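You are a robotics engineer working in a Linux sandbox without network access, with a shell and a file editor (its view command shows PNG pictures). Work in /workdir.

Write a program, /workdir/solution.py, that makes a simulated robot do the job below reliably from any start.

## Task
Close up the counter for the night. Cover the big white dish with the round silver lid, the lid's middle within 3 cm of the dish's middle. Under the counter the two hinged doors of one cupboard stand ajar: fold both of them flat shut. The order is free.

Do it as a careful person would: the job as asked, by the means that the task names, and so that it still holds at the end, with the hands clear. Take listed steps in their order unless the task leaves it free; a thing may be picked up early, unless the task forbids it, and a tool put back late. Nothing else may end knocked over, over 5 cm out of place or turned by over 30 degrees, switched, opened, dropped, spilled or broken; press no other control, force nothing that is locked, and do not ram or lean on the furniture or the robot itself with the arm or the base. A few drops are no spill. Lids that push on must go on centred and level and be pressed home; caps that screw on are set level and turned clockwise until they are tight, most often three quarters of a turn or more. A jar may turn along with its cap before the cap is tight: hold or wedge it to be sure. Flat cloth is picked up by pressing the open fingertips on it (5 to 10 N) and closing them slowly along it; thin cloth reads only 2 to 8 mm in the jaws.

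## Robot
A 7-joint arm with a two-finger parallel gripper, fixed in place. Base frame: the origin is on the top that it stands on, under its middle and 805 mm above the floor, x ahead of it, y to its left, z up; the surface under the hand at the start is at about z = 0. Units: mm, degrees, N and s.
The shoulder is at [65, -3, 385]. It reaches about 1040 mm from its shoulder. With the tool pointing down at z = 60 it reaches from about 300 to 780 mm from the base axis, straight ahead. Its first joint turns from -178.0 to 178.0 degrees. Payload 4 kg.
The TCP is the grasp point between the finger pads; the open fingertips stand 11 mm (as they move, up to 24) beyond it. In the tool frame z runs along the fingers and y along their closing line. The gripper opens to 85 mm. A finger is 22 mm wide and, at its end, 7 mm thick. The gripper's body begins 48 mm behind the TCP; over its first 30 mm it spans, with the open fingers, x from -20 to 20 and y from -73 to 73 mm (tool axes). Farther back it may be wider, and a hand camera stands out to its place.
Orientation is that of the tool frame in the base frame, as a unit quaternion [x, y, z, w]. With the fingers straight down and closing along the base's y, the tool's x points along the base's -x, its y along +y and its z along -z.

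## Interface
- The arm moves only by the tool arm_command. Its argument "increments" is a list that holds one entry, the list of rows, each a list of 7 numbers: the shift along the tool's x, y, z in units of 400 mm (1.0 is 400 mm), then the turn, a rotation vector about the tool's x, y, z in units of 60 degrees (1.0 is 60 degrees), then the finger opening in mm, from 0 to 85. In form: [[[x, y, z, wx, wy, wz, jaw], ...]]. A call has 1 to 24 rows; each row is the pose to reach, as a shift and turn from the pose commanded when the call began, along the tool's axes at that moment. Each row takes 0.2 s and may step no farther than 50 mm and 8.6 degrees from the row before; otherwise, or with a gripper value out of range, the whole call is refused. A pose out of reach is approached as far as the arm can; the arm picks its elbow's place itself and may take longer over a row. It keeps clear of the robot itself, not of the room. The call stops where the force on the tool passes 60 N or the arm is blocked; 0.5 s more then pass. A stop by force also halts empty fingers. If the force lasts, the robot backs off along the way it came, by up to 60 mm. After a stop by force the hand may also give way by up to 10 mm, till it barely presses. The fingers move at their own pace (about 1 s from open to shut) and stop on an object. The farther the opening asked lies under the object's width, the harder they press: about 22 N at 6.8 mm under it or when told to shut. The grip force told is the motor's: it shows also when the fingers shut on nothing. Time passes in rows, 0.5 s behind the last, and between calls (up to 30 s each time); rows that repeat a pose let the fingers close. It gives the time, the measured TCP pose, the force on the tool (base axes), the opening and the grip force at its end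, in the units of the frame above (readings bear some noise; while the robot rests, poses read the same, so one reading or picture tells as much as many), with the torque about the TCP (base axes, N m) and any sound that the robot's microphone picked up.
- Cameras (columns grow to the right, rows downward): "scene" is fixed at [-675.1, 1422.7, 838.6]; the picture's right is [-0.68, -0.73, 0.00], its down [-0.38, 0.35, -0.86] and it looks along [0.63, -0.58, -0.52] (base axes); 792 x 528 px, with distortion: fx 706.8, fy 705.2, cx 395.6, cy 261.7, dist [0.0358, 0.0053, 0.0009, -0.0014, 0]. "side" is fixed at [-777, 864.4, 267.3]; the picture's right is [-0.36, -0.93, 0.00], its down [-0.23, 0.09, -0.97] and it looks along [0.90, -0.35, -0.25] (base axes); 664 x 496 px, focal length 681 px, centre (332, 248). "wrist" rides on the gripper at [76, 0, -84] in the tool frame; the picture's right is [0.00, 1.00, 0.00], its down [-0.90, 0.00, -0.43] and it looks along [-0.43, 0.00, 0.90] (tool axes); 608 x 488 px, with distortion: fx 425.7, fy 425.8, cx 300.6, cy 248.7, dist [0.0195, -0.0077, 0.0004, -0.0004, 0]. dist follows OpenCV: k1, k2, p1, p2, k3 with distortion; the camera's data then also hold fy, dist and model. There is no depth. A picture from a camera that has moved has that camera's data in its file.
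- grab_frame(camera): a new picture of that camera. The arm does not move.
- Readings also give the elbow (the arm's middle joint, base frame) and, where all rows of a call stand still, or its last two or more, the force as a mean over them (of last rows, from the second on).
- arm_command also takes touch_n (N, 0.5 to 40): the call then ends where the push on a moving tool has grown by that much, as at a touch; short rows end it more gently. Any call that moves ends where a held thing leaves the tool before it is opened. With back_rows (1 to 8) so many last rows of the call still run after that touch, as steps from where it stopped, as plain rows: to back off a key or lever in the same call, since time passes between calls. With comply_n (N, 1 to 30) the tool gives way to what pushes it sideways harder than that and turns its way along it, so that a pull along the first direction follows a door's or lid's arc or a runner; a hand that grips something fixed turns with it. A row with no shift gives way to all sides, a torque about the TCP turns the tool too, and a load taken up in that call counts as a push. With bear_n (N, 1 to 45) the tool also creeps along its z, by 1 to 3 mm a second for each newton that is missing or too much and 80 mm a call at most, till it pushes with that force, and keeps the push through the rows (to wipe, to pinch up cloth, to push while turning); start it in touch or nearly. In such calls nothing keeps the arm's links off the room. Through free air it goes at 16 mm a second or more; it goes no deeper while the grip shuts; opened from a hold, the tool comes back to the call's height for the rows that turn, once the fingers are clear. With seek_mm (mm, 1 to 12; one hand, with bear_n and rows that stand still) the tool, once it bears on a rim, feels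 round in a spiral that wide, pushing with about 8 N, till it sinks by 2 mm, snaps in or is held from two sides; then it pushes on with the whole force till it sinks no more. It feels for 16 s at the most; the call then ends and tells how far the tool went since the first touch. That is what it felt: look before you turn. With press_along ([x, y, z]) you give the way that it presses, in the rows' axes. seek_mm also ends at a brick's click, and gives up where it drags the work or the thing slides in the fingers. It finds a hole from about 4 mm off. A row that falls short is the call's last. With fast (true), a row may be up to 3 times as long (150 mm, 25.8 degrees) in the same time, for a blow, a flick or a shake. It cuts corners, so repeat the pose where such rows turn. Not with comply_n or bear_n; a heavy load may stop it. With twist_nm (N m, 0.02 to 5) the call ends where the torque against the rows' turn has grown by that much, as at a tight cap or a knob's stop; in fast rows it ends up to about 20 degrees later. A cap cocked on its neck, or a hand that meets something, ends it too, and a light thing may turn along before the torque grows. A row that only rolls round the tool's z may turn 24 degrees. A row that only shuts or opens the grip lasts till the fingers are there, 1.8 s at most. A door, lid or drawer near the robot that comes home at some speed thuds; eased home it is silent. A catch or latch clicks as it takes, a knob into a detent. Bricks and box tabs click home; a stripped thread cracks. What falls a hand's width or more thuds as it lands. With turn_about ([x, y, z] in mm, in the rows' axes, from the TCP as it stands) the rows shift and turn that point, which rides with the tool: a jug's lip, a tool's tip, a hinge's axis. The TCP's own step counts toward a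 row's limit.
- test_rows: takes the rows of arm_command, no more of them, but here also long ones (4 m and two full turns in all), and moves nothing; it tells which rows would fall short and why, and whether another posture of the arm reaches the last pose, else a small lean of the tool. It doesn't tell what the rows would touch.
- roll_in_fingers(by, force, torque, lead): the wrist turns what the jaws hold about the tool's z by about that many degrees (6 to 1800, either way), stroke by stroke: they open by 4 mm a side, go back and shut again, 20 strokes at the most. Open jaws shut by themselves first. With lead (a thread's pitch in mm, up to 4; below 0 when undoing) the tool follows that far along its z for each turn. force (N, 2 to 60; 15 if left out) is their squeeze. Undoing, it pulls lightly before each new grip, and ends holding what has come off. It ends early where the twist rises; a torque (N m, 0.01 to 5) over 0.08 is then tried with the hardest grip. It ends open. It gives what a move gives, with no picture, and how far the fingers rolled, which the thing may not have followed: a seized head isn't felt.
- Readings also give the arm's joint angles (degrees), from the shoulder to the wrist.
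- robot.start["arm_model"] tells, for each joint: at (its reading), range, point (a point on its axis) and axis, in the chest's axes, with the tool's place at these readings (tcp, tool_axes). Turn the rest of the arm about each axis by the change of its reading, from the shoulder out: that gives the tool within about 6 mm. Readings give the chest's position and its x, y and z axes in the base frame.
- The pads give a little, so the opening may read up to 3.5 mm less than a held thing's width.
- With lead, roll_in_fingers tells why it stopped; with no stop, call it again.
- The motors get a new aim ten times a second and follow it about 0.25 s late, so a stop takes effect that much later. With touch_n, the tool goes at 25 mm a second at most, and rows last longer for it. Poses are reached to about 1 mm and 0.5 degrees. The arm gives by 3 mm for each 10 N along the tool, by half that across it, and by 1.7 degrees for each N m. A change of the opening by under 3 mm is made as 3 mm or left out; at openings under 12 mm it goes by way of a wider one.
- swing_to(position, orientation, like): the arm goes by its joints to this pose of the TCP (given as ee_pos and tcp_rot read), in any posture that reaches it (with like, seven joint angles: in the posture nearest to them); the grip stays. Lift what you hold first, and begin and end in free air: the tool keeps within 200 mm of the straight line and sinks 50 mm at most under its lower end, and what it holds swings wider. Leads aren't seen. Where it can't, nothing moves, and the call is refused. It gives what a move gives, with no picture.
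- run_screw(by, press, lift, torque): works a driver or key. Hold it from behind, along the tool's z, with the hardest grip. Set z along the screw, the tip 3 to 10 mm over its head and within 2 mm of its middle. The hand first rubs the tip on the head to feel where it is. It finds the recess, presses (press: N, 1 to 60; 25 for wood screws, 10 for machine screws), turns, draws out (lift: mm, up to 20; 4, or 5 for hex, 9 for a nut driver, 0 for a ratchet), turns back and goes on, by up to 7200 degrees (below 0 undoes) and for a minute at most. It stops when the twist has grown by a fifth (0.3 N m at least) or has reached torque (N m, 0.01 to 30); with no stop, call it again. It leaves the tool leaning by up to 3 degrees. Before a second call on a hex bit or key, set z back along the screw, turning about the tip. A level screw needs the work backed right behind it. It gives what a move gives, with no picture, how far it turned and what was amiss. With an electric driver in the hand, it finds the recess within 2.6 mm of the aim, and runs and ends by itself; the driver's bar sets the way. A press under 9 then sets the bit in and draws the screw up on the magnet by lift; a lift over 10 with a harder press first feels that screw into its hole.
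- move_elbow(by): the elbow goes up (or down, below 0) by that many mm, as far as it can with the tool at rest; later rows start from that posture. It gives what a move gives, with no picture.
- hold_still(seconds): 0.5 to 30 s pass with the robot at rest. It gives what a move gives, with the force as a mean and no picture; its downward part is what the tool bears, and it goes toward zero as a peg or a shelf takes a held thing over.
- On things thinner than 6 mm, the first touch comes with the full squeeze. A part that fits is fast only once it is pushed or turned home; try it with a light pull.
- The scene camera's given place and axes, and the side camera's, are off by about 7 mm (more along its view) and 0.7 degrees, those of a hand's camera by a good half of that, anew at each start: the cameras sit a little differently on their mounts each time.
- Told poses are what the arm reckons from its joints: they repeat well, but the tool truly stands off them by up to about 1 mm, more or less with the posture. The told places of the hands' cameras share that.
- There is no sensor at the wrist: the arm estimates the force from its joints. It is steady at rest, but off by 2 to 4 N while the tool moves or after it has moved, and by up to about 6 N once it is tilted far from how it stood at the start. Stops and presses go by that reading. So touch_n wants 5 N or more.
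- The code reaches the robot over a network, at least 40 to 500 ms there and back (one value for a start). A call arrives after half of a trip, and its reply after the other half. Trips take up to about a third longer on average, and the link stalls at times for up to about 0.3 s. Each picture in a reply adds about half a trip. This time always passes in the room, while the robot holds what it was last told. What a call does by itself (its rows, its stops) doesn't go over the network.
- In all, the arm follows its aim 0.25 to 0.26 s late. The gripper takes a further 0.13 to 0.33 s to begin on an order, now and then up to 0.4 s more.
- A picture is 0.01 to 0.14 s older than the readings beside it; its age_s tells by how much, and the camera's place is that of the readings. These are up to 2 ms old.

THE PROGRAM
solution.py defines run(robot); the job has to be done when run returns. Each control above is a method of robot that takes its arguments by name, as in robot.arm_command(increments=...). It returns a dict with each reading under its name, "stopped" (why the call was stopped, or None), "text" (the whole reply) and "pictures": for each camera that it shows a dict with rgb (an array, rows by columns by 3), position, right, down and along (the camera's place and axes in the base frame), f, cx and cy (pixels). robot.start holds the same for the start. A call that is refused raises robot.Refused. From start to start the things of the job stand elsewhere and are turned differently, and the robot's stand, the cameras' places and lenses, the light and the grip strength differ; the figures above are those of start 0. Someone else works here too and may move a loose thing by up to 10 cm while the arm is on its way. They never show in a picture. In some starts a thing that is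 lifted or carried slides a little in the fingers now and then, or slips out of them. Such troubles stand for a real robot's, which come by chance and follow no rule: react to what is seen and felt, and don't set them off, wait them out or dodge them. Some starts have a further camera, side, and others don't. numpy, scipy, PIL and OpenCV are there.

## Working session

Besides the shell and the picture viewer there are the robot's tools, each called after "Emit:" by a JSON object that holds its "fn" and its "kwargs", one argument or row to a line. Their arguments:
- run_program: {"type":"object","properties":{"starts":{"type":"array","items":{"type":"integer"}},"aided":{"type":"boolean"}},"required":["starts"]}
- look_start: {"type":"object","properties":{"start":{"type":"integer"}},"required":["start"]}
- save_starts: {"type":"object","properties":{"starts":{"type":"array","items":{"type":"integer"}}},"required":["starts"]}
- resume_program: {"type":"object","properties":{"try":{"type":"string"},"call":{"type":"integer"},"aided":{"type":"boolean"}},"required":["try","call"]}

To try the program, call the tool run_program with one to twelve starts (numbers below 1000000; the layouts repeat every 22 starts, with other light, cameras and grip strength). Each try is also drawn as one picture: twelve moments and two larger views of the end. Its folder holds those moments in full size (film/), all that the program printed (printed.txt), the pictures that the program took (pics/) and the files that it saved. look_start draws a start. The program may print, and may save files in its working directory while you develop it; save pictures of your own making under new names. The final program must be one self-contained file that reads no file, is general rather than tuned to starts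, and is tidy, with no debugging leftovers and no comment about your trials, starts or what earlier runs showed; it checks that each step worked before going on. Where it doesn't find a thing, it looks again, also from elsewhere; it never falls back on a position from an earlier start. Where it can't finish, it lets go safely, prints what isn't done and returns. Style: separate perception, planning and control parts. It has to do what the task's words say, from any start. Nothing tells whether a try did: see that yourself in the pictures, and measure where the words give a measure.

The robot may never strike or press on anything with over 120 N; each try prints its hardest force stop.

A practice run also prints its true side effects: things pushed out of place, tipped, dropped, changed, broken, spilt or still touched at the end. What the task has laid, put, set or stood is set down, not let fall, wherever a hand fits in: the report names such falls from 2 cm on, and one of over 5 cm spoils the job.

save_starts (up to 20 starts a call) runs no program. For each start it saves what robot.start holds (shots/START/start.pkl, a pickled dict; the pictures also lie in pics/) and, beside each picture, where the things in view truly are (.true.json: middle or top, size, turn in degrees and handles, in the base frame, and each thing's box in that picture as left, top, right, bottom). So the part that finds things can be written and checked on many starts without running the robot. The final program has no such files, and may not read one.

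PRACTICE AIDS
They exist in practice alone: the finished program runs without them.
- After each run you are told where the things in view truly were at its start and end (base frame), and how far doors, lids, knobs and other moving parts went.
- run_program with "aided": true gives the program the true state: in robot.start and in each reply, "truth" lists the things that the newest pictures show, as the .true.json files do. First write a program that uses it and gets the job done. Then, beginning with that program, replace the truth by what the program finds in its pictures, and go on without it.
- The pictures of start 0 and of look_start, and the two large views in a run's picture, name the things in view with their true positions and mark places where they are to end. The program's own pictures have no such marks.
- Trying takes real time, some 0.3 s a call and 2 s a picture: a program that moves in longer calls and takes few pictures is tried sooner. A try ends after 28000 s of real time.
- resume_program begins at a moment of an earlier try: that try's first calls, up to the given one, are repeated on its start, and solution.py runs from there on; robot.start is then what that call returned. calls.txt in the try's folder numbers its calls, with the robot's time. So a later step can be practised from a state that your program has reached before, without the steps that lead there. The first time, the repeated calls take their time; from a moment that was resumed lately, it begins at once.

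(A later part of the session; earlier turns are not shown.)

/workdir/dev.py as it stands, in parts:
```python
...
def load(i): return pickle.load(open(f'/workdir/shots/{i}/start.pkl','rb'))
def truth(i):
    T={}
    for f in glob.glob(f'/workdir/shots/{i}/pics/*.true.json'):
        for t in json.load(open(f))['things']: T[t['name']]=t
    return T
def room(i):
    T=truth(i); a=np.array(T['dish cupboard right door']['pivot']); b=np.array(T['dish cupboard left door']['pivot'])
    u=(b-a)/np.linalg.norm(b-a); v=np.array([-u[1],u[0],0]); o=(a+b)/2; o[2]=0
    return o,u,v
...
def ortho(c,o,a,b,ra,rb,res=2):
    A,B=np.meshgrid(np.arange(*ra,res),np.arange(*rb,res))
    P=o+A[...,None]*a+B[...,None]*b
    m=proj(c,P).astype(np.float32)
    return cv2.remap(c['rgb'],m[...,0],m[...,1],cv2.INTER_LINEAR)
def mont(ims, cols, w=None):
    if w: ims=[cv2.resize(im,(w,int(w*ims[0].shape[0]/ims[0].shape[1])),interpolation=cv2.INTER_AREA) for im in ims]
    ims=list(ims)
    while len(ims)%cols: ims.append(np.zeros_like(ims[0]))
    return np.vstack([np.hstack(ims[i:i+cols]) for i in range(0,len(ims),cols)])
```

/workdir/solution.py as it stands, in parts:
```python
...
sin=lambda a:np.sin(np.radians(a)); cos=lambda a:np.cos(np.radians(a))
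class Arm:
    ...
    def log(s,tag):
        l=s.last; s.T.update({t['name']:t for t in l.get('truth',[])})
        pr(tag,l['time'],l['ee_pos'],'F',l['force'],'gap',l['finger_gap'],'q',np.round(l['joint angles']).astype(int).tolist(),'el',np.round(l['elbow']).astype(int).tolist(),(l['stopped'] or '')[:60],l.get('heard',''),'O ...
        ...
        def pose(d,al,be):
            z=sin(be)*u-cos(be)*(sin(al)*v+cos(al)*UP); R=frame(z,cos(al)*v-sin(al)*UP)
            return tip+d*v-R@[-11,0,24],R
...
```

View /workdir/tmp/a.png

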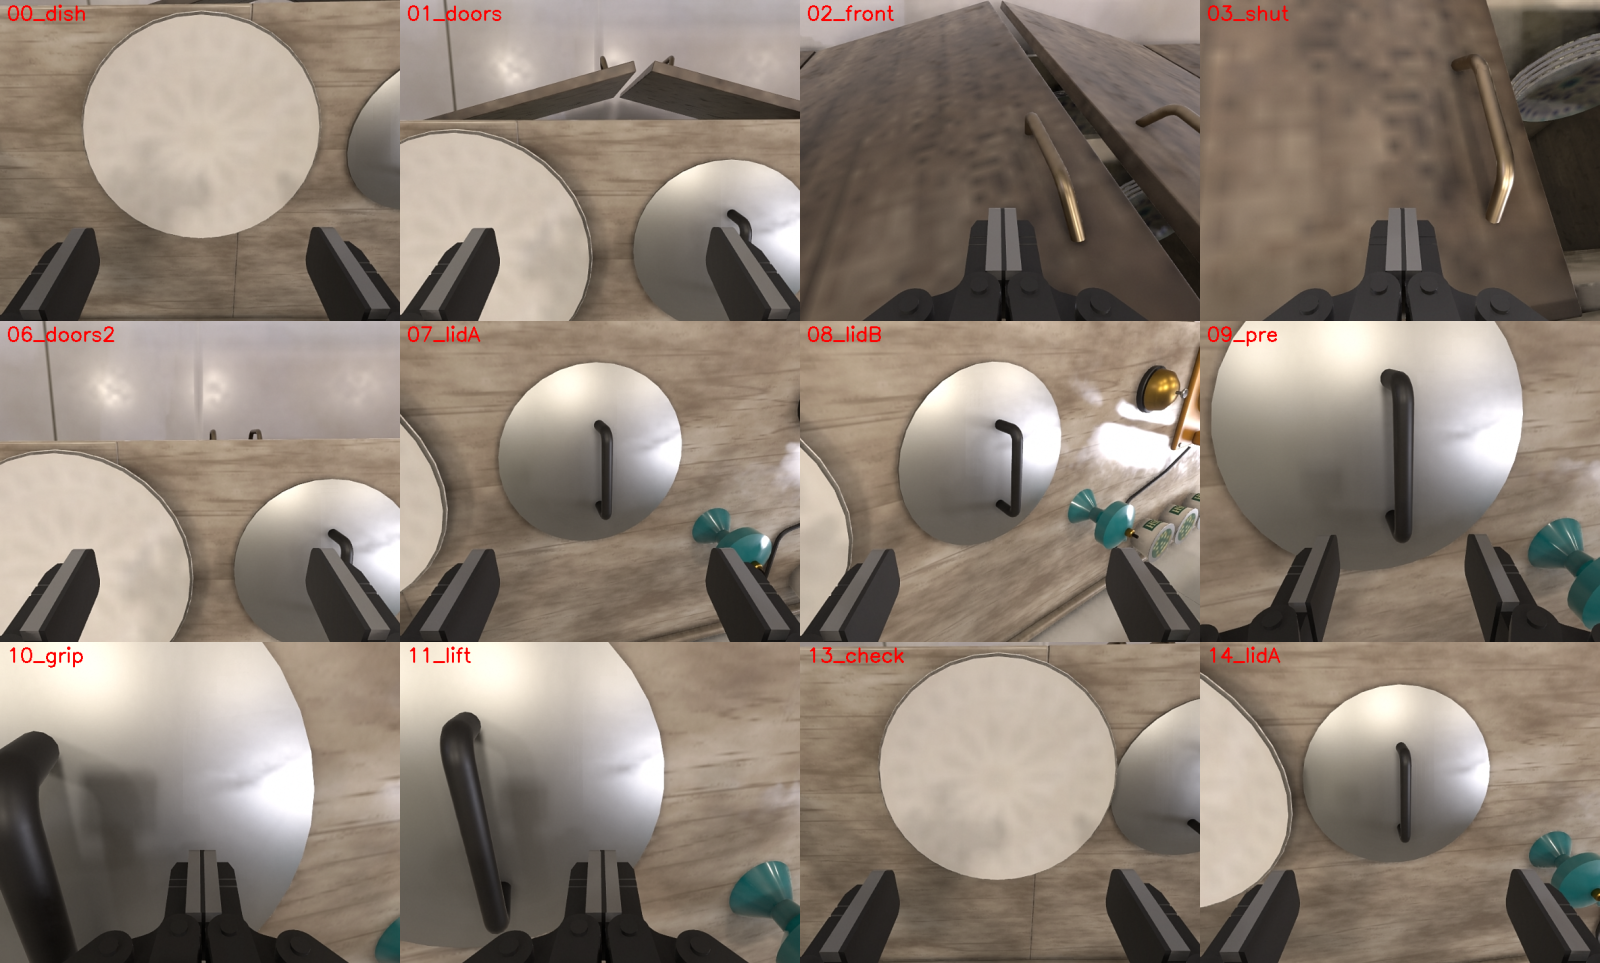

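View /workdir/runs/004_start3/film.png

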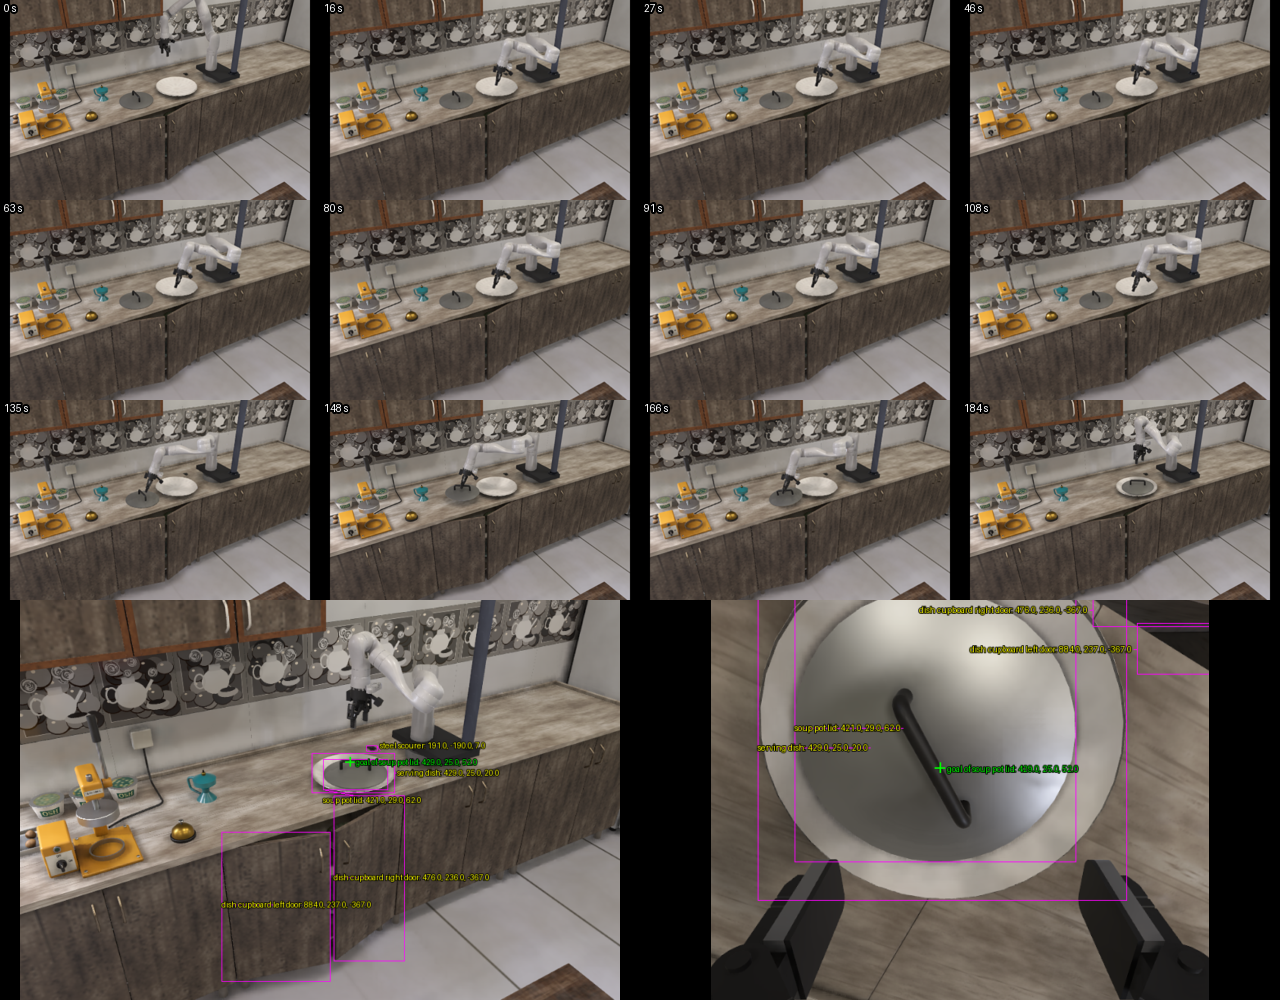

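```bash
cd /workdir/runs; grep -A9 "^tilt" 004_start12/log.txt | head -9 | sed -E 's/ q \[.* el \[[^]]*\]//' | cut -c1-200; for s in 0 1 4 10 14 24; do echo == $s; grep -E "^(tilt|psi|carry|set|check)" 004_start$s/log.txt | cut -c1-150; done; grep -c OOR 004_start*/log.txt
```

```text
tilt 15
pre 82.2 [821.8, -29.6, 164.6] F [1.1, 0.3, 0.1] gap 55.2    [-0.0, -0.0] [850.0, -30.0, 34.0] 0 [480.0, -25.0, 20.0]
down 87.5 [850.3, -30.4, 59.0] F [1.3, 0.2, 0.5] gap 55.2    [-0.0, -0.0] [799.0, -38.0, 34.0] 0 [480.0, -25.0, 20.0]
grip 89.6 [850.4, -30.9, 58.7] F [1.4, 0.6, -0.4] gap 0.0    [-0.0, -0.0] [799.0, -38.0, 34.0] 0 [480.0, -25.0, 20.0]
lift 92.0 [849.7, -30.2, 122.7] F [-0.2, -0.7, -0.2] gap 0.0    [-0.0, -0.0] [799.0, -38.0, 34.0] 0 [480.0, -25.0, 20.0]
psi 0
open 94.6 [849.7, -30.3, 122.5] F [-0.4, -0.6, -0.4] gap 49.6    [-0.0, -0.0] [799.0, -38.0, 34.0] 0 [480.0, -25.0, 20.0]
leave 95.8 [848.9, -29.0, 221.1] F [0.7, 0.2, -1.0] gap 49.6    [-0.0, -0.0] [799.0, -38.0, 34.0] 0 [480.0, -25.0, 20.0]
check 98.9 [480.4, 50.1, 348.4] F [-0.7, 0.5, -0.5] gap 85.2    [-0.0, -0.0] [799.0, -38.0, 34.0] 0 [480.0, -25.0, 20.0]
== 0
tilt 19
psi 0
carry 84.9 [356.9, 322.2, 123.3] F [0.3, -0.9, -1.1] gap 13.5 q [50, 37, 3, 127, 10, -4, 77] el [229, 191, 719]    [-0.0, 0.0] [358.0, 323.0, 96.0] 1 
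set 88.8 [357.2, 322.1, 88.4] F [-0.7, 0.6, 1.0] gap 13.5 q [50, 43, 3, 128, 7, -10, 80] el [248, 218, 692] stopped in row 14: the force on the tool c
check 94.8 [304.0, 375.5, 348.5] F [-0.9, -2.5, -0.8] gap 85.3 q [53, 22, -6, 90, 2, 68, 76] el [159, 122, 775]    [-0.0, 0.0] [359.0, 323.0, 61.0] 0 
== 1
tilt 6
psi 0
carry 94.3 [430.1, -24.6, 124.0] F [1.6, 0.2, -3.5] gap 13.7 q [-13, 36, -11, 126, 25, 14, 70] el [297, -59, 728]    [-0.0, -0.0] [430.0, -24.0, 97.0]
set 98.1 [430.5, -25.3, 88.0] F [0.7, 0.2, -0.2] gap 13.7 q [-8, 41, -5, 127, 27, 6, 68] el [332, -46, 703] stopped in row 15: the force on the tool c
check 104.0 [430.7, 50.1, 346.8] F [1.8, 1.5, 2.1] gap 85.3 q [-16, 15, -30, 103, 8, 64, 74] el [161, -36, 792]    [-0.0, -0.0] [431.0, -25.0, 61.0] 0
== 4
tilt 0
psi 90
carry 85.7 [380.2, -25.6, 121.5] F [-1.0, 0.8, -2.7] gap 13.5 q [7, 35, 16, 130, -29, 19, 34] el [299, 25, 730]    [-0.0, -0.0] [380.0, -25.0, 96.0] 1
set 89.5 [380.0, -25.3, 86.6] F [-1.3, 0.2, -2.4] gap 13.5 q [2, 40, 8, 131, -32, 10, 37] el [332, 2, 706] stopped in row 14: the force on the tool ch
check 95.8 [381.0, 50.5, 347.4] F [-1.8, 0.0, -0.3] gap 85.3 q [17, 6, 9, 112, -1, 62, 83] el [106, 8, 803]    [-0.0, -0.0] [381.0, -25.0, 61.0] 0 [38
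== 10
tilt 0
psi 90
carry 99.4 [216.3, -250.9, 121.6] F [0.4, 0.4, -2.7] gap 13.7 q [-55, 33, 4, 135, -9, 12, 22] el [185, -191, 738]    [-0.0, -0.0] [216.0, -251.0, 97.0
set 103.8 [216.1, -251.0, 85.9] F [0.1, 1.0, -1.8] gap 13.7 q [-58, 40, 1, 135, -9, 5, 23] el [198, -230, 709] stopped in row 15: the force on the too
check 110.6 [269.7, -197.1, 347.4] F [-1.6, 0.2, -1.1] gap 85.1 q [-52, 2, -9, 117, 0, 61, 88] el [62, -11, 805]    [-0.0, -0.0] [216.0, -251.0, 61.0]
== 14
tilt 0
psi 0
carry 111.9 [252.3, -285.4, 122.7] F [1.3, 0.0, -0.9] gap 13.5 q [-56, 35, -1, 126, 2, 19, 99] el [189, -205, 729]    [-0.0, -0.0] [253.0, -285.0, 98.
set 116.5 [251.2, -286.2, 86.0] F [1.5, 0.6, -1.2] gap 13.5 q [-58, 41, -1, 127, 3, 12, 99] el [203, -236, 702] stopped in row 15: the force on the to
check 122.4 [305.1, -232.2, 347.3] F [1.8, -0.4, 1.6] gap 85.3 q [-50, 8, -7, 109, 1, 63, 87] el [95, -49, 801]    [-0.0, -0.0] [253.0, -286.0, 61.0] 
== 24
tilt 19
psi 0
carry 78.5 [356.7, 322.0, 123.0] F [1.7, 1.4, -0.1] gap 13.5 q [49, 37, 2, 128, 8, -4, 79] el [231, 189, 719]    [-0.0, -0.0] [357.0, 322.0, 98.0] 0 [
set 82.5 [357.7, 322.1, 86.2] F [0.6, 1.8, -1.9] gap 13.5 q [50, 44, 3, 128, 8, -10, 79] el [251, 219, 690] stopped in row 16: the force on the tool c
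check 87.5 [303.6, 375.8, 347.8] F [1.3, 0.1, 0.4] gap 85.3 q [53, 22, -6, 90, 3, 68, 75] el [160, 123, 775]    [-0.0, -0.0] [358.0, 323.0, 61.0] 0 [3
004_start0/log.txt:1
004_start1/log.txt:1
004_start10/log.txt:1
004_start12/log.txt:1
004_start14/log.txt:1
004_start24/log.txt:1
004_start3/log.txt:54
004_start4/log.txt:1
```

Emit:
{"fn": "save_starts", "kwargs": {
  "starts": [40,41,42,43,44,45,46,47,48,49,50,51,52,53,54,55,56,57,58,59]
}}

```text
shots/40: start.pkl, pics/000_scene.true.json, pics/000_wrist.true.json, pics/000_side.true.json
shots/41: start.pkl, pics/000_scene.true.json, pics/000_wrist.true.json, pics/000_side.true.json
shots/42: start.pkl, pics/000_scene.true.json, pics/000_wrist.true.json, pics/000_side.true.json
shots/43: start.pkl, pics/000_scene.true.json, pics/000_wrist.true.json, pics/000_side.true.json
shots/44: start.pkl, pics/000_scene.true.json, pics/000_wrist.true.json, pics/000_side.true.json
shots/45: start.pkl, pics/000_scene.true.json, pics/000_wrist.true.json, pics/000_side.true.json
shots/46: start.pkl, pics/000_scene.true.json, pics/000_wrist.true.json, pics/000_side.true.json
shots/47: start.pkl, pics/000_scene.true.json, pics/000_wrist.true.json, pics/000_side.true.json
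shots/48: start.pkl, pics/000_scene.true.json, pics/000_wrist.true.json, pics/000_side.true.json
shots/49: start.pkl, pics/000_scene.true.json, pics/000_wrist.true.json, pics/000_side.true.json
shots/50: start.pkl, pics/000_scene.true.json, pics/000_wrist.true.json, pics/000_side.true.json
shots/51: start.pkl, pics/000_scene.true.json, pics/000_wrist.true.json, pics/000_side.true.json
shots/52: start.pkl, pics/000_scene.true.json, pics/000_wrist.true.json, pics/000_side.true.json
shots/53: start.pkl, pics/000_scene.true.json, pics/000_wrist.true.json, pics/000_side.true.json
shots/54: start.pkl, pics/000_scene.true.json, pics/000_wrist.true.json, pics/000_side.true.json
shots/55: start.pkl, pics/000_scene.true.json, pics/000_wrist.true.json, pics/000_side.true.json
shots/56: start.pkl, pics/000_scene.true.json, pics/000_wrist.true.json, pics/000_side.true.json
shots/57: start.pkl, pics/000_scene.true.json, pics/000_wrist.true.json, pics/000_side.true.json
shots/58: start.pkl, pics/000_scene.true.json, pics/000_wrist.true.json, pics/000_side.true.json
shots/59: start.pkl, pics/000_scene.true.json, pics/000_wrist.true.json, pics/000_side.true.json
```

Emit:
{"fn": "save_starts", "kwargs": {
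  "starts": [60,61,62,63,64,65,66,67,68,69,70,71,72,73,74,75,76,77,78,79]
}}

```text
shots/60: start.pkl, pics/000_scene.true.json, pics/000_wrist.true.json, pics/000_side.true.json
shots/61: start.pkl, pics/000_scene.true.json, pics/000_wrist.true.json, pics/000_side.true.json
shots/62: start.pkl, pics/000_scene.true.json, pics/000_wrist.true.json, pics/000_side.true.json
shots/63: start.pkl, pics/000_scene.true.json, pics/000_wrist.true.json, pics/000_side.true.json
shots/64: start.pkl, pics/000_scene.true.json, pics/000_wrist.true.json, pics/000_side.true.json
shots/65: start.pkl, pics/000_scene.true.json, pics/000_wrist.true.json, pics/000_side.true.json
shots/66: start.pkl, pics/000_scene.true.json, pics/000_wrist.true.json, pics/000_side.true.json
shots/67: start.pkl, pics/000_scene.true.json, pics/000_wrist.true.json, pics/000_side.true.json
shots/68: start.pkl, pics/000_scene.true.json, pics/000_wrist.true.json, pics/000_side.true.json
shots/69: start.pkl, pics/000_scene.true.json, pics/000_wrist.true.json, pics/000_side.true.json
shots/70: start.pkl, pics/000_scene.true.json, pics/000_wrist.true.json, pics/000_side.true.json
shots/71: start.pkl, pics/000_scene.true.json, pics/000_wrist.true.json, pics/000_side.true.json
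shots/72: start.pkl, pics/000_scene.true.json, pics/000_wrist.true.json, pics/000_side.true.json
shots/73: start.pkl, pics/000_scene.true.json, pics/000_wrist.true.json, pics/000_side.true.json
shots/74: start.pkl, pics/000_scene.true.json, pics/000_wrist.true.json, pics/000_side.true.json
shots/75: start.pkl, pics/000_scene.true.json, pics/000_wrist.true.json, pics/000_side.true.json
shots/76: start.pkl, pics/000_scene.true.json, pics/000_wrist.true.json, pics/000_side.true.json
shots/77: start.pkl, pics/000_scene.true.json, pics/000_wrist.true.json, pics/000_side.true.json
shots/78: start.pkl, pics/000_scene.true.json, pics/000_wrist.true.json, pics/000_side.true.json
shots/79: start.pkl, pics/000_scene.true.json, pics/000_wrist.true.json, pics/000_side.true.json
```

Emit:
{"fn": "save_starts", "kwargs": {
  "starts": [80,81,82,83,84,85,86,87,88,89,90,91,92,93,94,95,96,97,98,99]
}}

```text
shots/80: start.pkl, pics/000_scene.true.json, pics/000_wrist.true.json, pics/000_side.true.json
shots/81: start.pkl, pics/000_scene.true.json, pics/000_wrist.true.json, pics/000_side.true.json
shots/82: start.pkl, pics/000_scene.true.json, pics/000_wrist.true.json, pics/000_side.true.json
shots/83: start.pkl, pics/000_scene.true.json, pics/000_wrist.true.json, pics/000_side.true.json
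shots/84: start.pkl, pics/000_scene.true.json, pics/000_wrist.true.json, pics/000_side.true.json
shots/85: start.pkl, pics/000_scene.true.json, pics/000_wrist.true.json, pics/000_side.true.json
shots/86: start.pkl, pics/000_scene.true.json, pics/000_wrist.true.json, pics/000_side.true.json
shots/87: start.pkl, pics/000_scene.true.json, pics/000_wrist.true.json, pics/000_side.true.json
shots/88: start.pkl, pics/000_scene.true.json, pics/000_wrist.true.json, pics/000_side.true.json
shots/89: start.pkl, pics/000_scene.true.json, pics/000_wrist.true.json, pics/000_side.true.json
shots/90: start.pkl, pics/000_scene.true.json, pics/000_wrist.true.json, pics/000_side.true.json
shots/91: start.pkl, pics/000_scene.true.json, pics/000_wrist.true.json, pics/000_side.true.json
shots/92: start.pkl, pics/000_scene.true.json, pics/000_wrist.true.json, pics/000_side.true.json
shots/93: start.pkl, pics/000_scene.true.json, pics/000_wrist.true.json, pics/000_side.true.json
shots/94: start.pkl, pics/000_scene.true.json, pics/000_wrist.true.json, pics/000_side.true.json
shots/95: start.pkl, pics/000_scene.true.json, pics/000_wrist.true.json, pics/000_side.true.json
shots/96: start.pkl, pics/000_scene.true.json, pics/000_wrist.true.json, pics/000_side.true.json
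shots/97: start.pkl, pics/000_scene.true.json, pics/000_wrist.true.json, pics/000_side.true.json
shots/98: start.pkl, pics/000_scene.true.json, pics/000_wrist.true.json, pics/000_side.true.json
shots/99: start.pkl, pics/000_scene.true.json, pics/000_wrist.true.json, pics/000_side.true.json
```

```bash
cd /workdir; grep -h OOR runs/004_start{0,4}/log.txt | cut -c1-150; python3 - <<'E'
from dev import *
ims=[]
for f in ['runs/004_start12/v_08_lidB.pkl','runs/004_start4/v_08_lidB.pkl','runs/004_start10/v_08_lidB.pkl']:
    d=pickle.load(open(f,'rb')); t=d['T']['soup pot lid']; c=np.array(t['centre'])*[1,1,0]; y=np.radians(t['yaw']); a=np.array([np.cos(y),np.sin(y),0])
    im=ortho(d['pic'],c,a,np.array([0,0,-1.]),(-100,100),(-90,10),0.33).copy()
    for k in range(-100,100,20): cv2.line(im,(int((k+100)/.33),0),(int((k+100)/.33),400),(0,255,0),1)
    for k in range(0,90,20): cv2.line(im,(0,int((90-k)/.33)),(700,int((90-k)/.33)),(0,255,0),1)
    ims.append(im[:,:,::-1])
cv2.imwrite('tmp/a.png',mont(ims,3))
E
```

```text
elbow 63.0 [391.4, 550.7, 300.2] F [0.0, -0.8, 0.5] gap 85.3 q [48, 50, -10, 51, -8, 77, 83] el [280, 234, 657]   OOR [-0.0, 0.0] [622.0, 580.0, 34.0]
elbow 63.1 [564.4, 113.6, 300.3] F [0.0, 0.2, 0.1] gap 85.3 q [0, 32, -6, 85, -13, 62, 91] el [285, -7, 740]   OOR [-0.0, -0.0] [750.0, -30.0, 34.0] 0
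```

View /workdir/tmp/a.png

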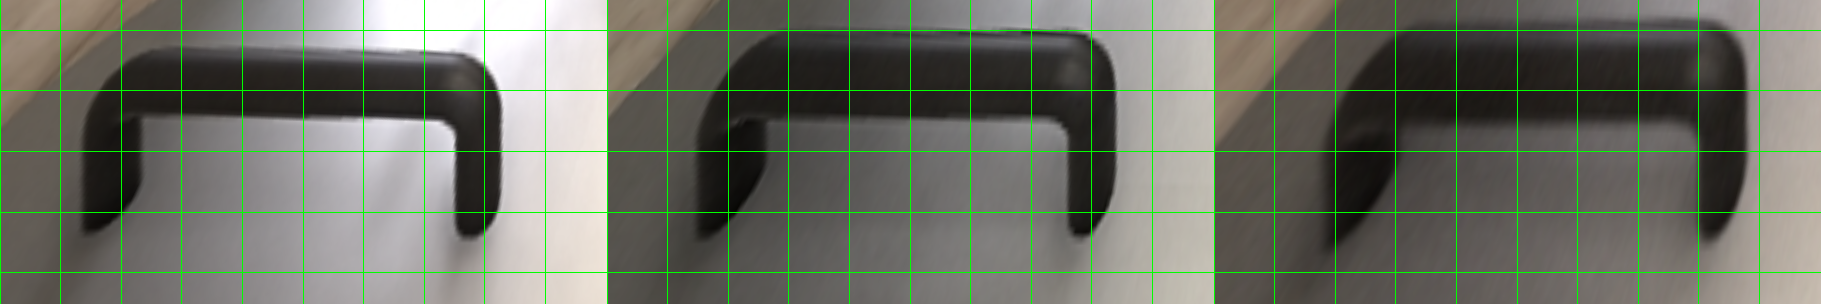

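```bash
cd /workdir; mkdir -p src; cat > src/a_head.py <<'E'
"""Close up the counter: push both cupboard doors shut and lay the lid on the dish.

Units are mm, degrees and N, in the robot's base frame; the counter top is z = 0.
"""
from dataclasses import dataclass

import cv2
import numpy as np
from scipy.ndimage import gaussian_filter, maximum_filter
from scipy.optimize import least_squares
from scipy.spatial.transform import Rotation

# The things of the job.
DISH_RADIUS = 171.0
DISH_HEIGHT = 41.0
LID_RADIUS = 135.0
LID_SEAT = 26.0             # height of the lid's rim when it lies in the dish
HANDLE_HEIGHT = 62.0        # axis of the handle's bar above the lid's rim
HANDLE_HALF_SPAN = 60.0
HANDLE_FOOT = 22.0          # height at which the handle's legs leave the lid
HANDLE_RADIUS = 7.5
DOOR_TOP = -29.0
OVERHANG = 19.0             # of the counter's edge beyond shut doors

# The robot.
SHOULDER = np.array([60.0, 0.0, 385.0])
WRIST_TO_TCP = 310.0
CAMERA_IN_TOOL = np.array([76.0, 0.0, -84.0])

UP = np.array([0.0, 0.0, 1.0])


# ---------------------------------------------------------------- geometry

def sin(degrees):
    return np.sin(np.radians(degrees))


def cos(degrees):
    return np.cos(np.radians(degrees))


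def length(vector):
    return float(np.linalg.norm(vector))


def unit(vector):
    return np.asarray(vector, float) / length(vector)


def level(point, z=0.0):
    """The point moved vertically to height z."""
    return np.array([point[0], point[1], z], float)


def heading(degrees):
    """Horizontal unit vector(s) at the given angle(s) from the base's x."""
    degrees = np.asarray(degrees, float)
    return np.stack([cos(degrees), sin(degrees), np.zeros_like(degrees)], -1)


def bearing(vector):
    return float(np.degrees(np.arctan2(vector[1], vector[0])))


def rotation(vector_degrees):
    return Rotation.from_rotvec(vector_degrees, degrees=True).as_matrix()


def frame(z, x):
    """Axes (as columns) with the given z and with x as near as possible to the given x."""
    z = unit(z)
    x = unit(x - z * (x @ z))
    return np.column_stack([x, np.cross(z, x), z])


@dataclass
class Pose:
    position: np.ndarray
    axes: np.ndarray

    def shifted(self, by):
        return Pose(self.position + by, self.axes)

    def place(self, local_points):
        return self.position + np.asarray(local_points, float) @ self.axes.T


@dataclass
class Edge:
    """The counter's front edge: a point on it and the direction out into the aisle."""
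    point: np.ndarray
    out: np.ndarray

    @property
    def along(self):
        return np.cross(self.out, UP)

    def beyond(self, point):
        return float((point - self.point) @ self.out)

    def nearest(self, point):
        return self.point + self.along * ((point - self.point) @ self.along)


@dataclass
class Door:
    """A door in plan: its hinge, the way it runs from there when shut, and its opening."""
    hinge: np.ndarray
    run: np.ndarray
    width: float
    angle: float

    @property
    def shut_end(self):
        return self.hinge + self.width * self.run


def tool_pose(reading):
    return Pose(np.array(reading["ee_pos"], float),
                Rotation.from_quat(reading["tcp_rot"]).as_matrix())


def wrist_of(pose):
    return pose.position - WRIST_TO_TCP * pose.axes[:, 2]

E
cat > src/b_perception.py <<'E'

# -------------------------------------------------------------- perception

class View:
    """A calibrated picture that is sampled at points in space.

    Colour is kept as log brightness ("light") and log red over blue ("warmth"), whose
    differences do not depend on exposure or colour cast. The robot itself is masked out.
    """

    def __init__(self, camera, picture, reading):
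        self.picture = picture
        self.position = np.asarray(picture["position"], float)
        rgb = cv2.GaussianBlur(np.asarray(picture["rgb"], np.float32), (0, 0), 0.9) + 10.0
        light = np.log(rgb.mean(axis=2))
        warmth = cv2.GaussianBlur(np.log(rgb[..., 0] / rgb[..., 2]), (0, 0), 1.0)
        free = np.full(light.shape, 255, np.uint8)
        (self._mask_fingers if camera == "wrist" else self._mask_arm)(free, reading)
        self.layers = np.dstack([light, warmth, free / np.float32(255)])

    def project(self, points):
        """Pixel coordinates of the points, and their depths."""
        cam = self.picture
        rays = np.asarray(points, float) - self.position
        depth = rays @ np.asarray(cam["along"])
        x = np.clip(rays @ np.asarray(cam["right"]) / np.maximum(depth, 1.0), -2, 2)
        y = np.clip(rays @ np.asarray(cam["down"]) / np.maximum(depth, 1.0), -2, 2)
        k1, k2, p1, p2, k3 = cam.get("dist", np.zeros(5))
        r2 = np.minimum(x * x + y * y, 1.5)
        gain = 1 + r2 * (k1 + r2 * (k2 + r2 * k3))
        u = x * gain + 2 * p1 * x * y + p2 * (r2 + 2 * x * x)
        v = y * gain + 2 * p2 * x * y + p1 * (r2 + 2 * y * y)
        pixels = np.stack([cam["cx"] + cam["f"] * u, cam["cy"] + cam.get("fy", cam["f"]) * v], -1)
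        return pixels, depth

    def sample(self, points):
        """Light, warmth and visibility at an array of points."""
        pixels, depth = self.project(points)
        count = depth.size
        grid = np.zeros((-(-count // 1024) * 1024, 2), np.float32)
        grid[:count] = pixels.reshape(-1, 2)
        values = cv2.remap(self.layers, grid.reshape(-1, 1024, 2), None, cv2.INTER_LINEAR)
        values = values.reshape(-1, 3)[:count].reshape(depth.shape + (3,))
        return values[..., 0], values[..., 1], (values[..., 2] > 0.999) & (depth > 20)

    def step(self, inner, outer):
        """Change of light and of warmth from inner to outer points, and where both show."""
        light_in, warmth_in, seen_in = self.sample(inner)
        light_out, warmth_out, seen_out = self.sample(outer)
        return light_out - light_in, warmth_out - warmth_in, seen_in & seen_out

    def _mask_fingers(self, free, reading):
        tool, inner = tool_pose(reading), reading["finger_gap"] / 2 - 4
        for side in (-1, 1):
            corners = [(x, side * y, z) for x in (-16, 16)
                       for y, z in ((inner, 27), (inner + 20, 27), (inner, -50), (inner + 50, -50))]
            outline = cv2.convexHull(self.project(tool.place(corners))[0].astype(np.int32))
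            cv2.fillConvexPoly(free, outline, 0)

    def _mask_arm(self, free, reading):
        tool = tool_pose(reading)
        joints = [level(SHOULDER, 60), SHOULDER, reading["elbow"], wrist_of(tool), tool.position]
        for start, end in zip(joints, joints[1:]):
            for pixel, depth in zip(*self.project(np.linspace(start, end, 15))):
                if depth > 100:
                    radius = int(60 * self.picture["f"] / depth)
                    cv2.circle(free, tuple(int(c) for c in pixel), radius, 0, -1)


def plan_grid(middle, half_size, cell):
    """A square grid of points round `middle` at its height, indexed [x, y]."""
    steps = np.arange(-half_size, half_size + cell / 2, cell)
    x, y = np.meshgrid(steps, steps, indexing="ij")
    return middle + np.stack([x, y, np.zeros_like(x)], -1)


def support(evidence, seen, least_share, axis=-1):
    """Mean evidence over the visible samples, discounted where too few are visible."""
    least = least_share * seen.shape[axis]
    return (evidence * seen).sum(axis) / np.maximum(seen.sum(axis), least)


def dish_rim_evidence(light_step, warmth_step):
    """The white dish is brighter than whatever lies round it."""
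    return np.clip(-light_step / 0.2, -1, 1)


def lid_rim_evidence(light_step, warmth_step):
    """The metal lid is less warm in colour than the wood round it."""
    return np.clip(warmth_step / 0.1, -1, 1)


def find_disc(view, middle, half_size, radius, evidence, margin=12.0, cell=5.0):
    """Best centre and score of a level disc at the height of `middle`, near `middle`."""
    border = int(np.ceil((radius + margin) / cell)) + 1
    grid = plan_grid(middle, half_size + border * cell, cell)
    layers = view.sample(grid)
    size = len(grid) - 2 * border

    def ring_part(offset):
        i, j = border + np.rint(offset[:2] / cell).astype(int)
        return [layer[i:i + size, j:j + size] for layer in layers]

    directions = heading(np.arange(0, 360, 6))
    total, count = np.zeros((2, size, size), np.float32)
    for direction in directions:
        inner = ring_part(direction * (radius - margin))
        outer = ring_part(direction * (radius + margin))
        seen = inner[2] & outer[2]
        total += seen * evidence(outer[0] - inner[0], outer[1] - inner[1])
        count += seen
    score = gaussian_filter(total / np.maximum(count, 0.75 * len(directions)), 1.0)
    i, j = np.unravel_index(np.argmax(score), score.shape)
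    return grid[i + border, j + border], float(score[i, j])


def spot_dish(view, near=(0, 0), within=1000.0):
    """Rough centre of the dish on the counter, with its score."""
    centre, score = find_disc(view, level(near, DISH_HEIGHT), within, DISH_RADIUS,
                              dish_rim_evidence)
    return level(centre), score


def spot_lid(view, near=(0, 0), within=1100.0):
    """Rough centre of the lid where it lies on the counter, with its score."""
    centre, score = find_disc(view, level(near, 3.0), within, LID_RADIUS, lid_rim_evidence)
    return level(centre), score


def wood_colour(view, dish):
    """Median light and warmth of the counter round the dish."""
    ring = dish + heading(np.arange(0, 360, 3))[:, None] * np.arange(215, 290, 10)[:, None]
    light, warmth, seen = view.sample(ring)
    if not seen.any():
        return None
    return np.median(light[seen]), np.median(warmth[seen])


def find_edge(view, dish, anchor, angles, offsets, half_length, margin):
    """The straight line with counter on one side and something darker or cooler on the other.

    Lines are tried whose outward normals lie at `angles`, at `offsets` from `anchor`.
    Returns the best edge and its score.
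    """
    best = None, 0.0
    wood = wood_colour(view, dish)
    if wood is None:
        return best
    stations = np.linspace(-half_length, half_length, 90)[:, None]
    for angle in angles:
        out = heading(angle)
        lines = anchor + offsets[:, None, None] * out + stations * np.cross(out, UP)
        light, warmth, seen = view.sample(lines - margin * out)
        light_out, warmth_out, seen_out = view.sample(lines + margin * out + DOOR_TOP * UP)
        wooden = (np.abs(light - wood[0]) < 0.45) & (np.abs(warmth - wood[1]) < 0.1)
        contrast = np.maximum((light - light_out) / 0.5, (warmth - warmth_out) / 0.15)
        scores = support(wooden * np.clip(contrast, 0, 1), seen & seen_out, 0.6)
        scores = gaussian_filter(scores, 1.0)
        k = int(np.argmax(scores))
        if scores[k] > best[1]:
            best = Edge(anchor + offsets[k] * out, out), float(scores[k])
    return best


def spot_edge(view, dish):
    """The counter's front edge, roughly: it passes near the dish, with the robot behind it."""
    angles = [a for a in np.arange(0, 360, 1.5) if dish @ heading(a) > -150]
    return find_edge(view, dish, dish, angles, np.arange(90.0, 330.0, 5.0), 600.0, 10.0)
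E
cat > t_coarse.py <<'E'
import sys,time
exec(open('src/a_head.py').read()+open('src/b_perception.py').read())
import dev
rows=[]
for i in range(100):
    s=dev.load(i); T=dev.truth(i); o,u,v=dev.room(i); r=[i]
    for cam in ('scene','side'):
        V=View(cam,s['pictures'][cam],s)
        d,sd=spot_dish(V); l,sl=spot_lid(V); D=level(T['serving dish']['centre'])
        e,se=spot_edge(V,d if length(d-D)<100 else D)
        r+=[length(d-D),sd,length(l-level(T['soup pot lid']['centre'])),sl, (e.nearest(o)-o)@v-19 if e else 999,np.degrees(np.arccos(np.clip(e.out@v,-1,1))) if e else 999,se]
    rows.append(r)
R=np.array(rows); np.save('tmp/coarse.npy',R); np.set_printoptions(precision=2,suppress=True,linewidth=200)
for q in (0,5,50,95,100): print(q,np.percentile(R[:,1:],q,axis=0))
for r in R:
    if r[1]>60 or r[3]>60 or abs(r[5])>50 or r[6]>4 or min(r[2],r[4],r[7])<0.6: print('scene',r[:8])
for r in R:
    if r[8]>90 or r[10]>90 or abs(r[12])>70 or r[13]>4: print('side',r[0],r[8:])
E
time python3 t_coarse.py
```

```text
0 [  0.     0.7    0.     0.66 -36.08   0.     0.65   0.     0.59   0.     0.41 -42.     0.     0.95]
5 [  4.12   0.74   4.02   0.84 -22.07   0.     0.7    5.     0.8    5.37   0.44 -37.     0.     0.96]
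50 [14.49  0.98 15.81  0.91  1.64  1.5   0.95 24.52  0.92 21.79  0.66 -2.    1.5   0.99]
95 [ 45.01   0.99  54.17   0.95  28.5    1.5    0.98  81.19   0.98 611.43   0.84  32.69   3.     1.  ]
100 [ 107.94    0.99  738.33    0.98   86.48    3.      0.99  130.55    0.99 1098.82    0.87   58.42    4.5     1.  ]
scene [ 3.   63.25  0.98 55.9   0.84 53.    0.    0.99]
scene [14.   76.69  0.99 78.39  0.85 61.81  1.4   0.97]
scene [ 20.   107.94   0.86 103.08   0.84  86.48   1.5    0.97]
scene [ 83.     5.     0.99 738.33   0.66  -2.     0.     0.8 ]
scene [96.   60.21  0.9  61.85  0.86 48.    0.    0.95]
side 10.0 [130.55   0.63 607.02   0.6   58.42   0.     0.99]
side 15.0 [93.41  0.75 51.48  0.56 40.81  1.5   0.99]
side 16.0 [  80.78    0.59 1098.82    0.42  -29.58    1.5     1.  ]
side 18.0 [ 91.79   0.76  75.     0.44 -27.     0.     0.99]
side 55.0 [ 65.19   0.85 695.16   0.51 -27.     0.     1.  ]
side 59.0 [ 97.08   0.8  916.37   0.48 -42.     0.     1.  ]
side 60.0 [  46.1     0.81 1070.05    0.51   27.27    1.5     1.  ]
side 61.0 [ 36.06   0.86  64.03   0.54 -23.67   4.5    0.99]
side 97.0 [ 89.02   0.85 793.55   0.5  -39.9    1.5    1.  ]
real	1m19.434s
user	1m13.519s
sys	0m3.695s
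```

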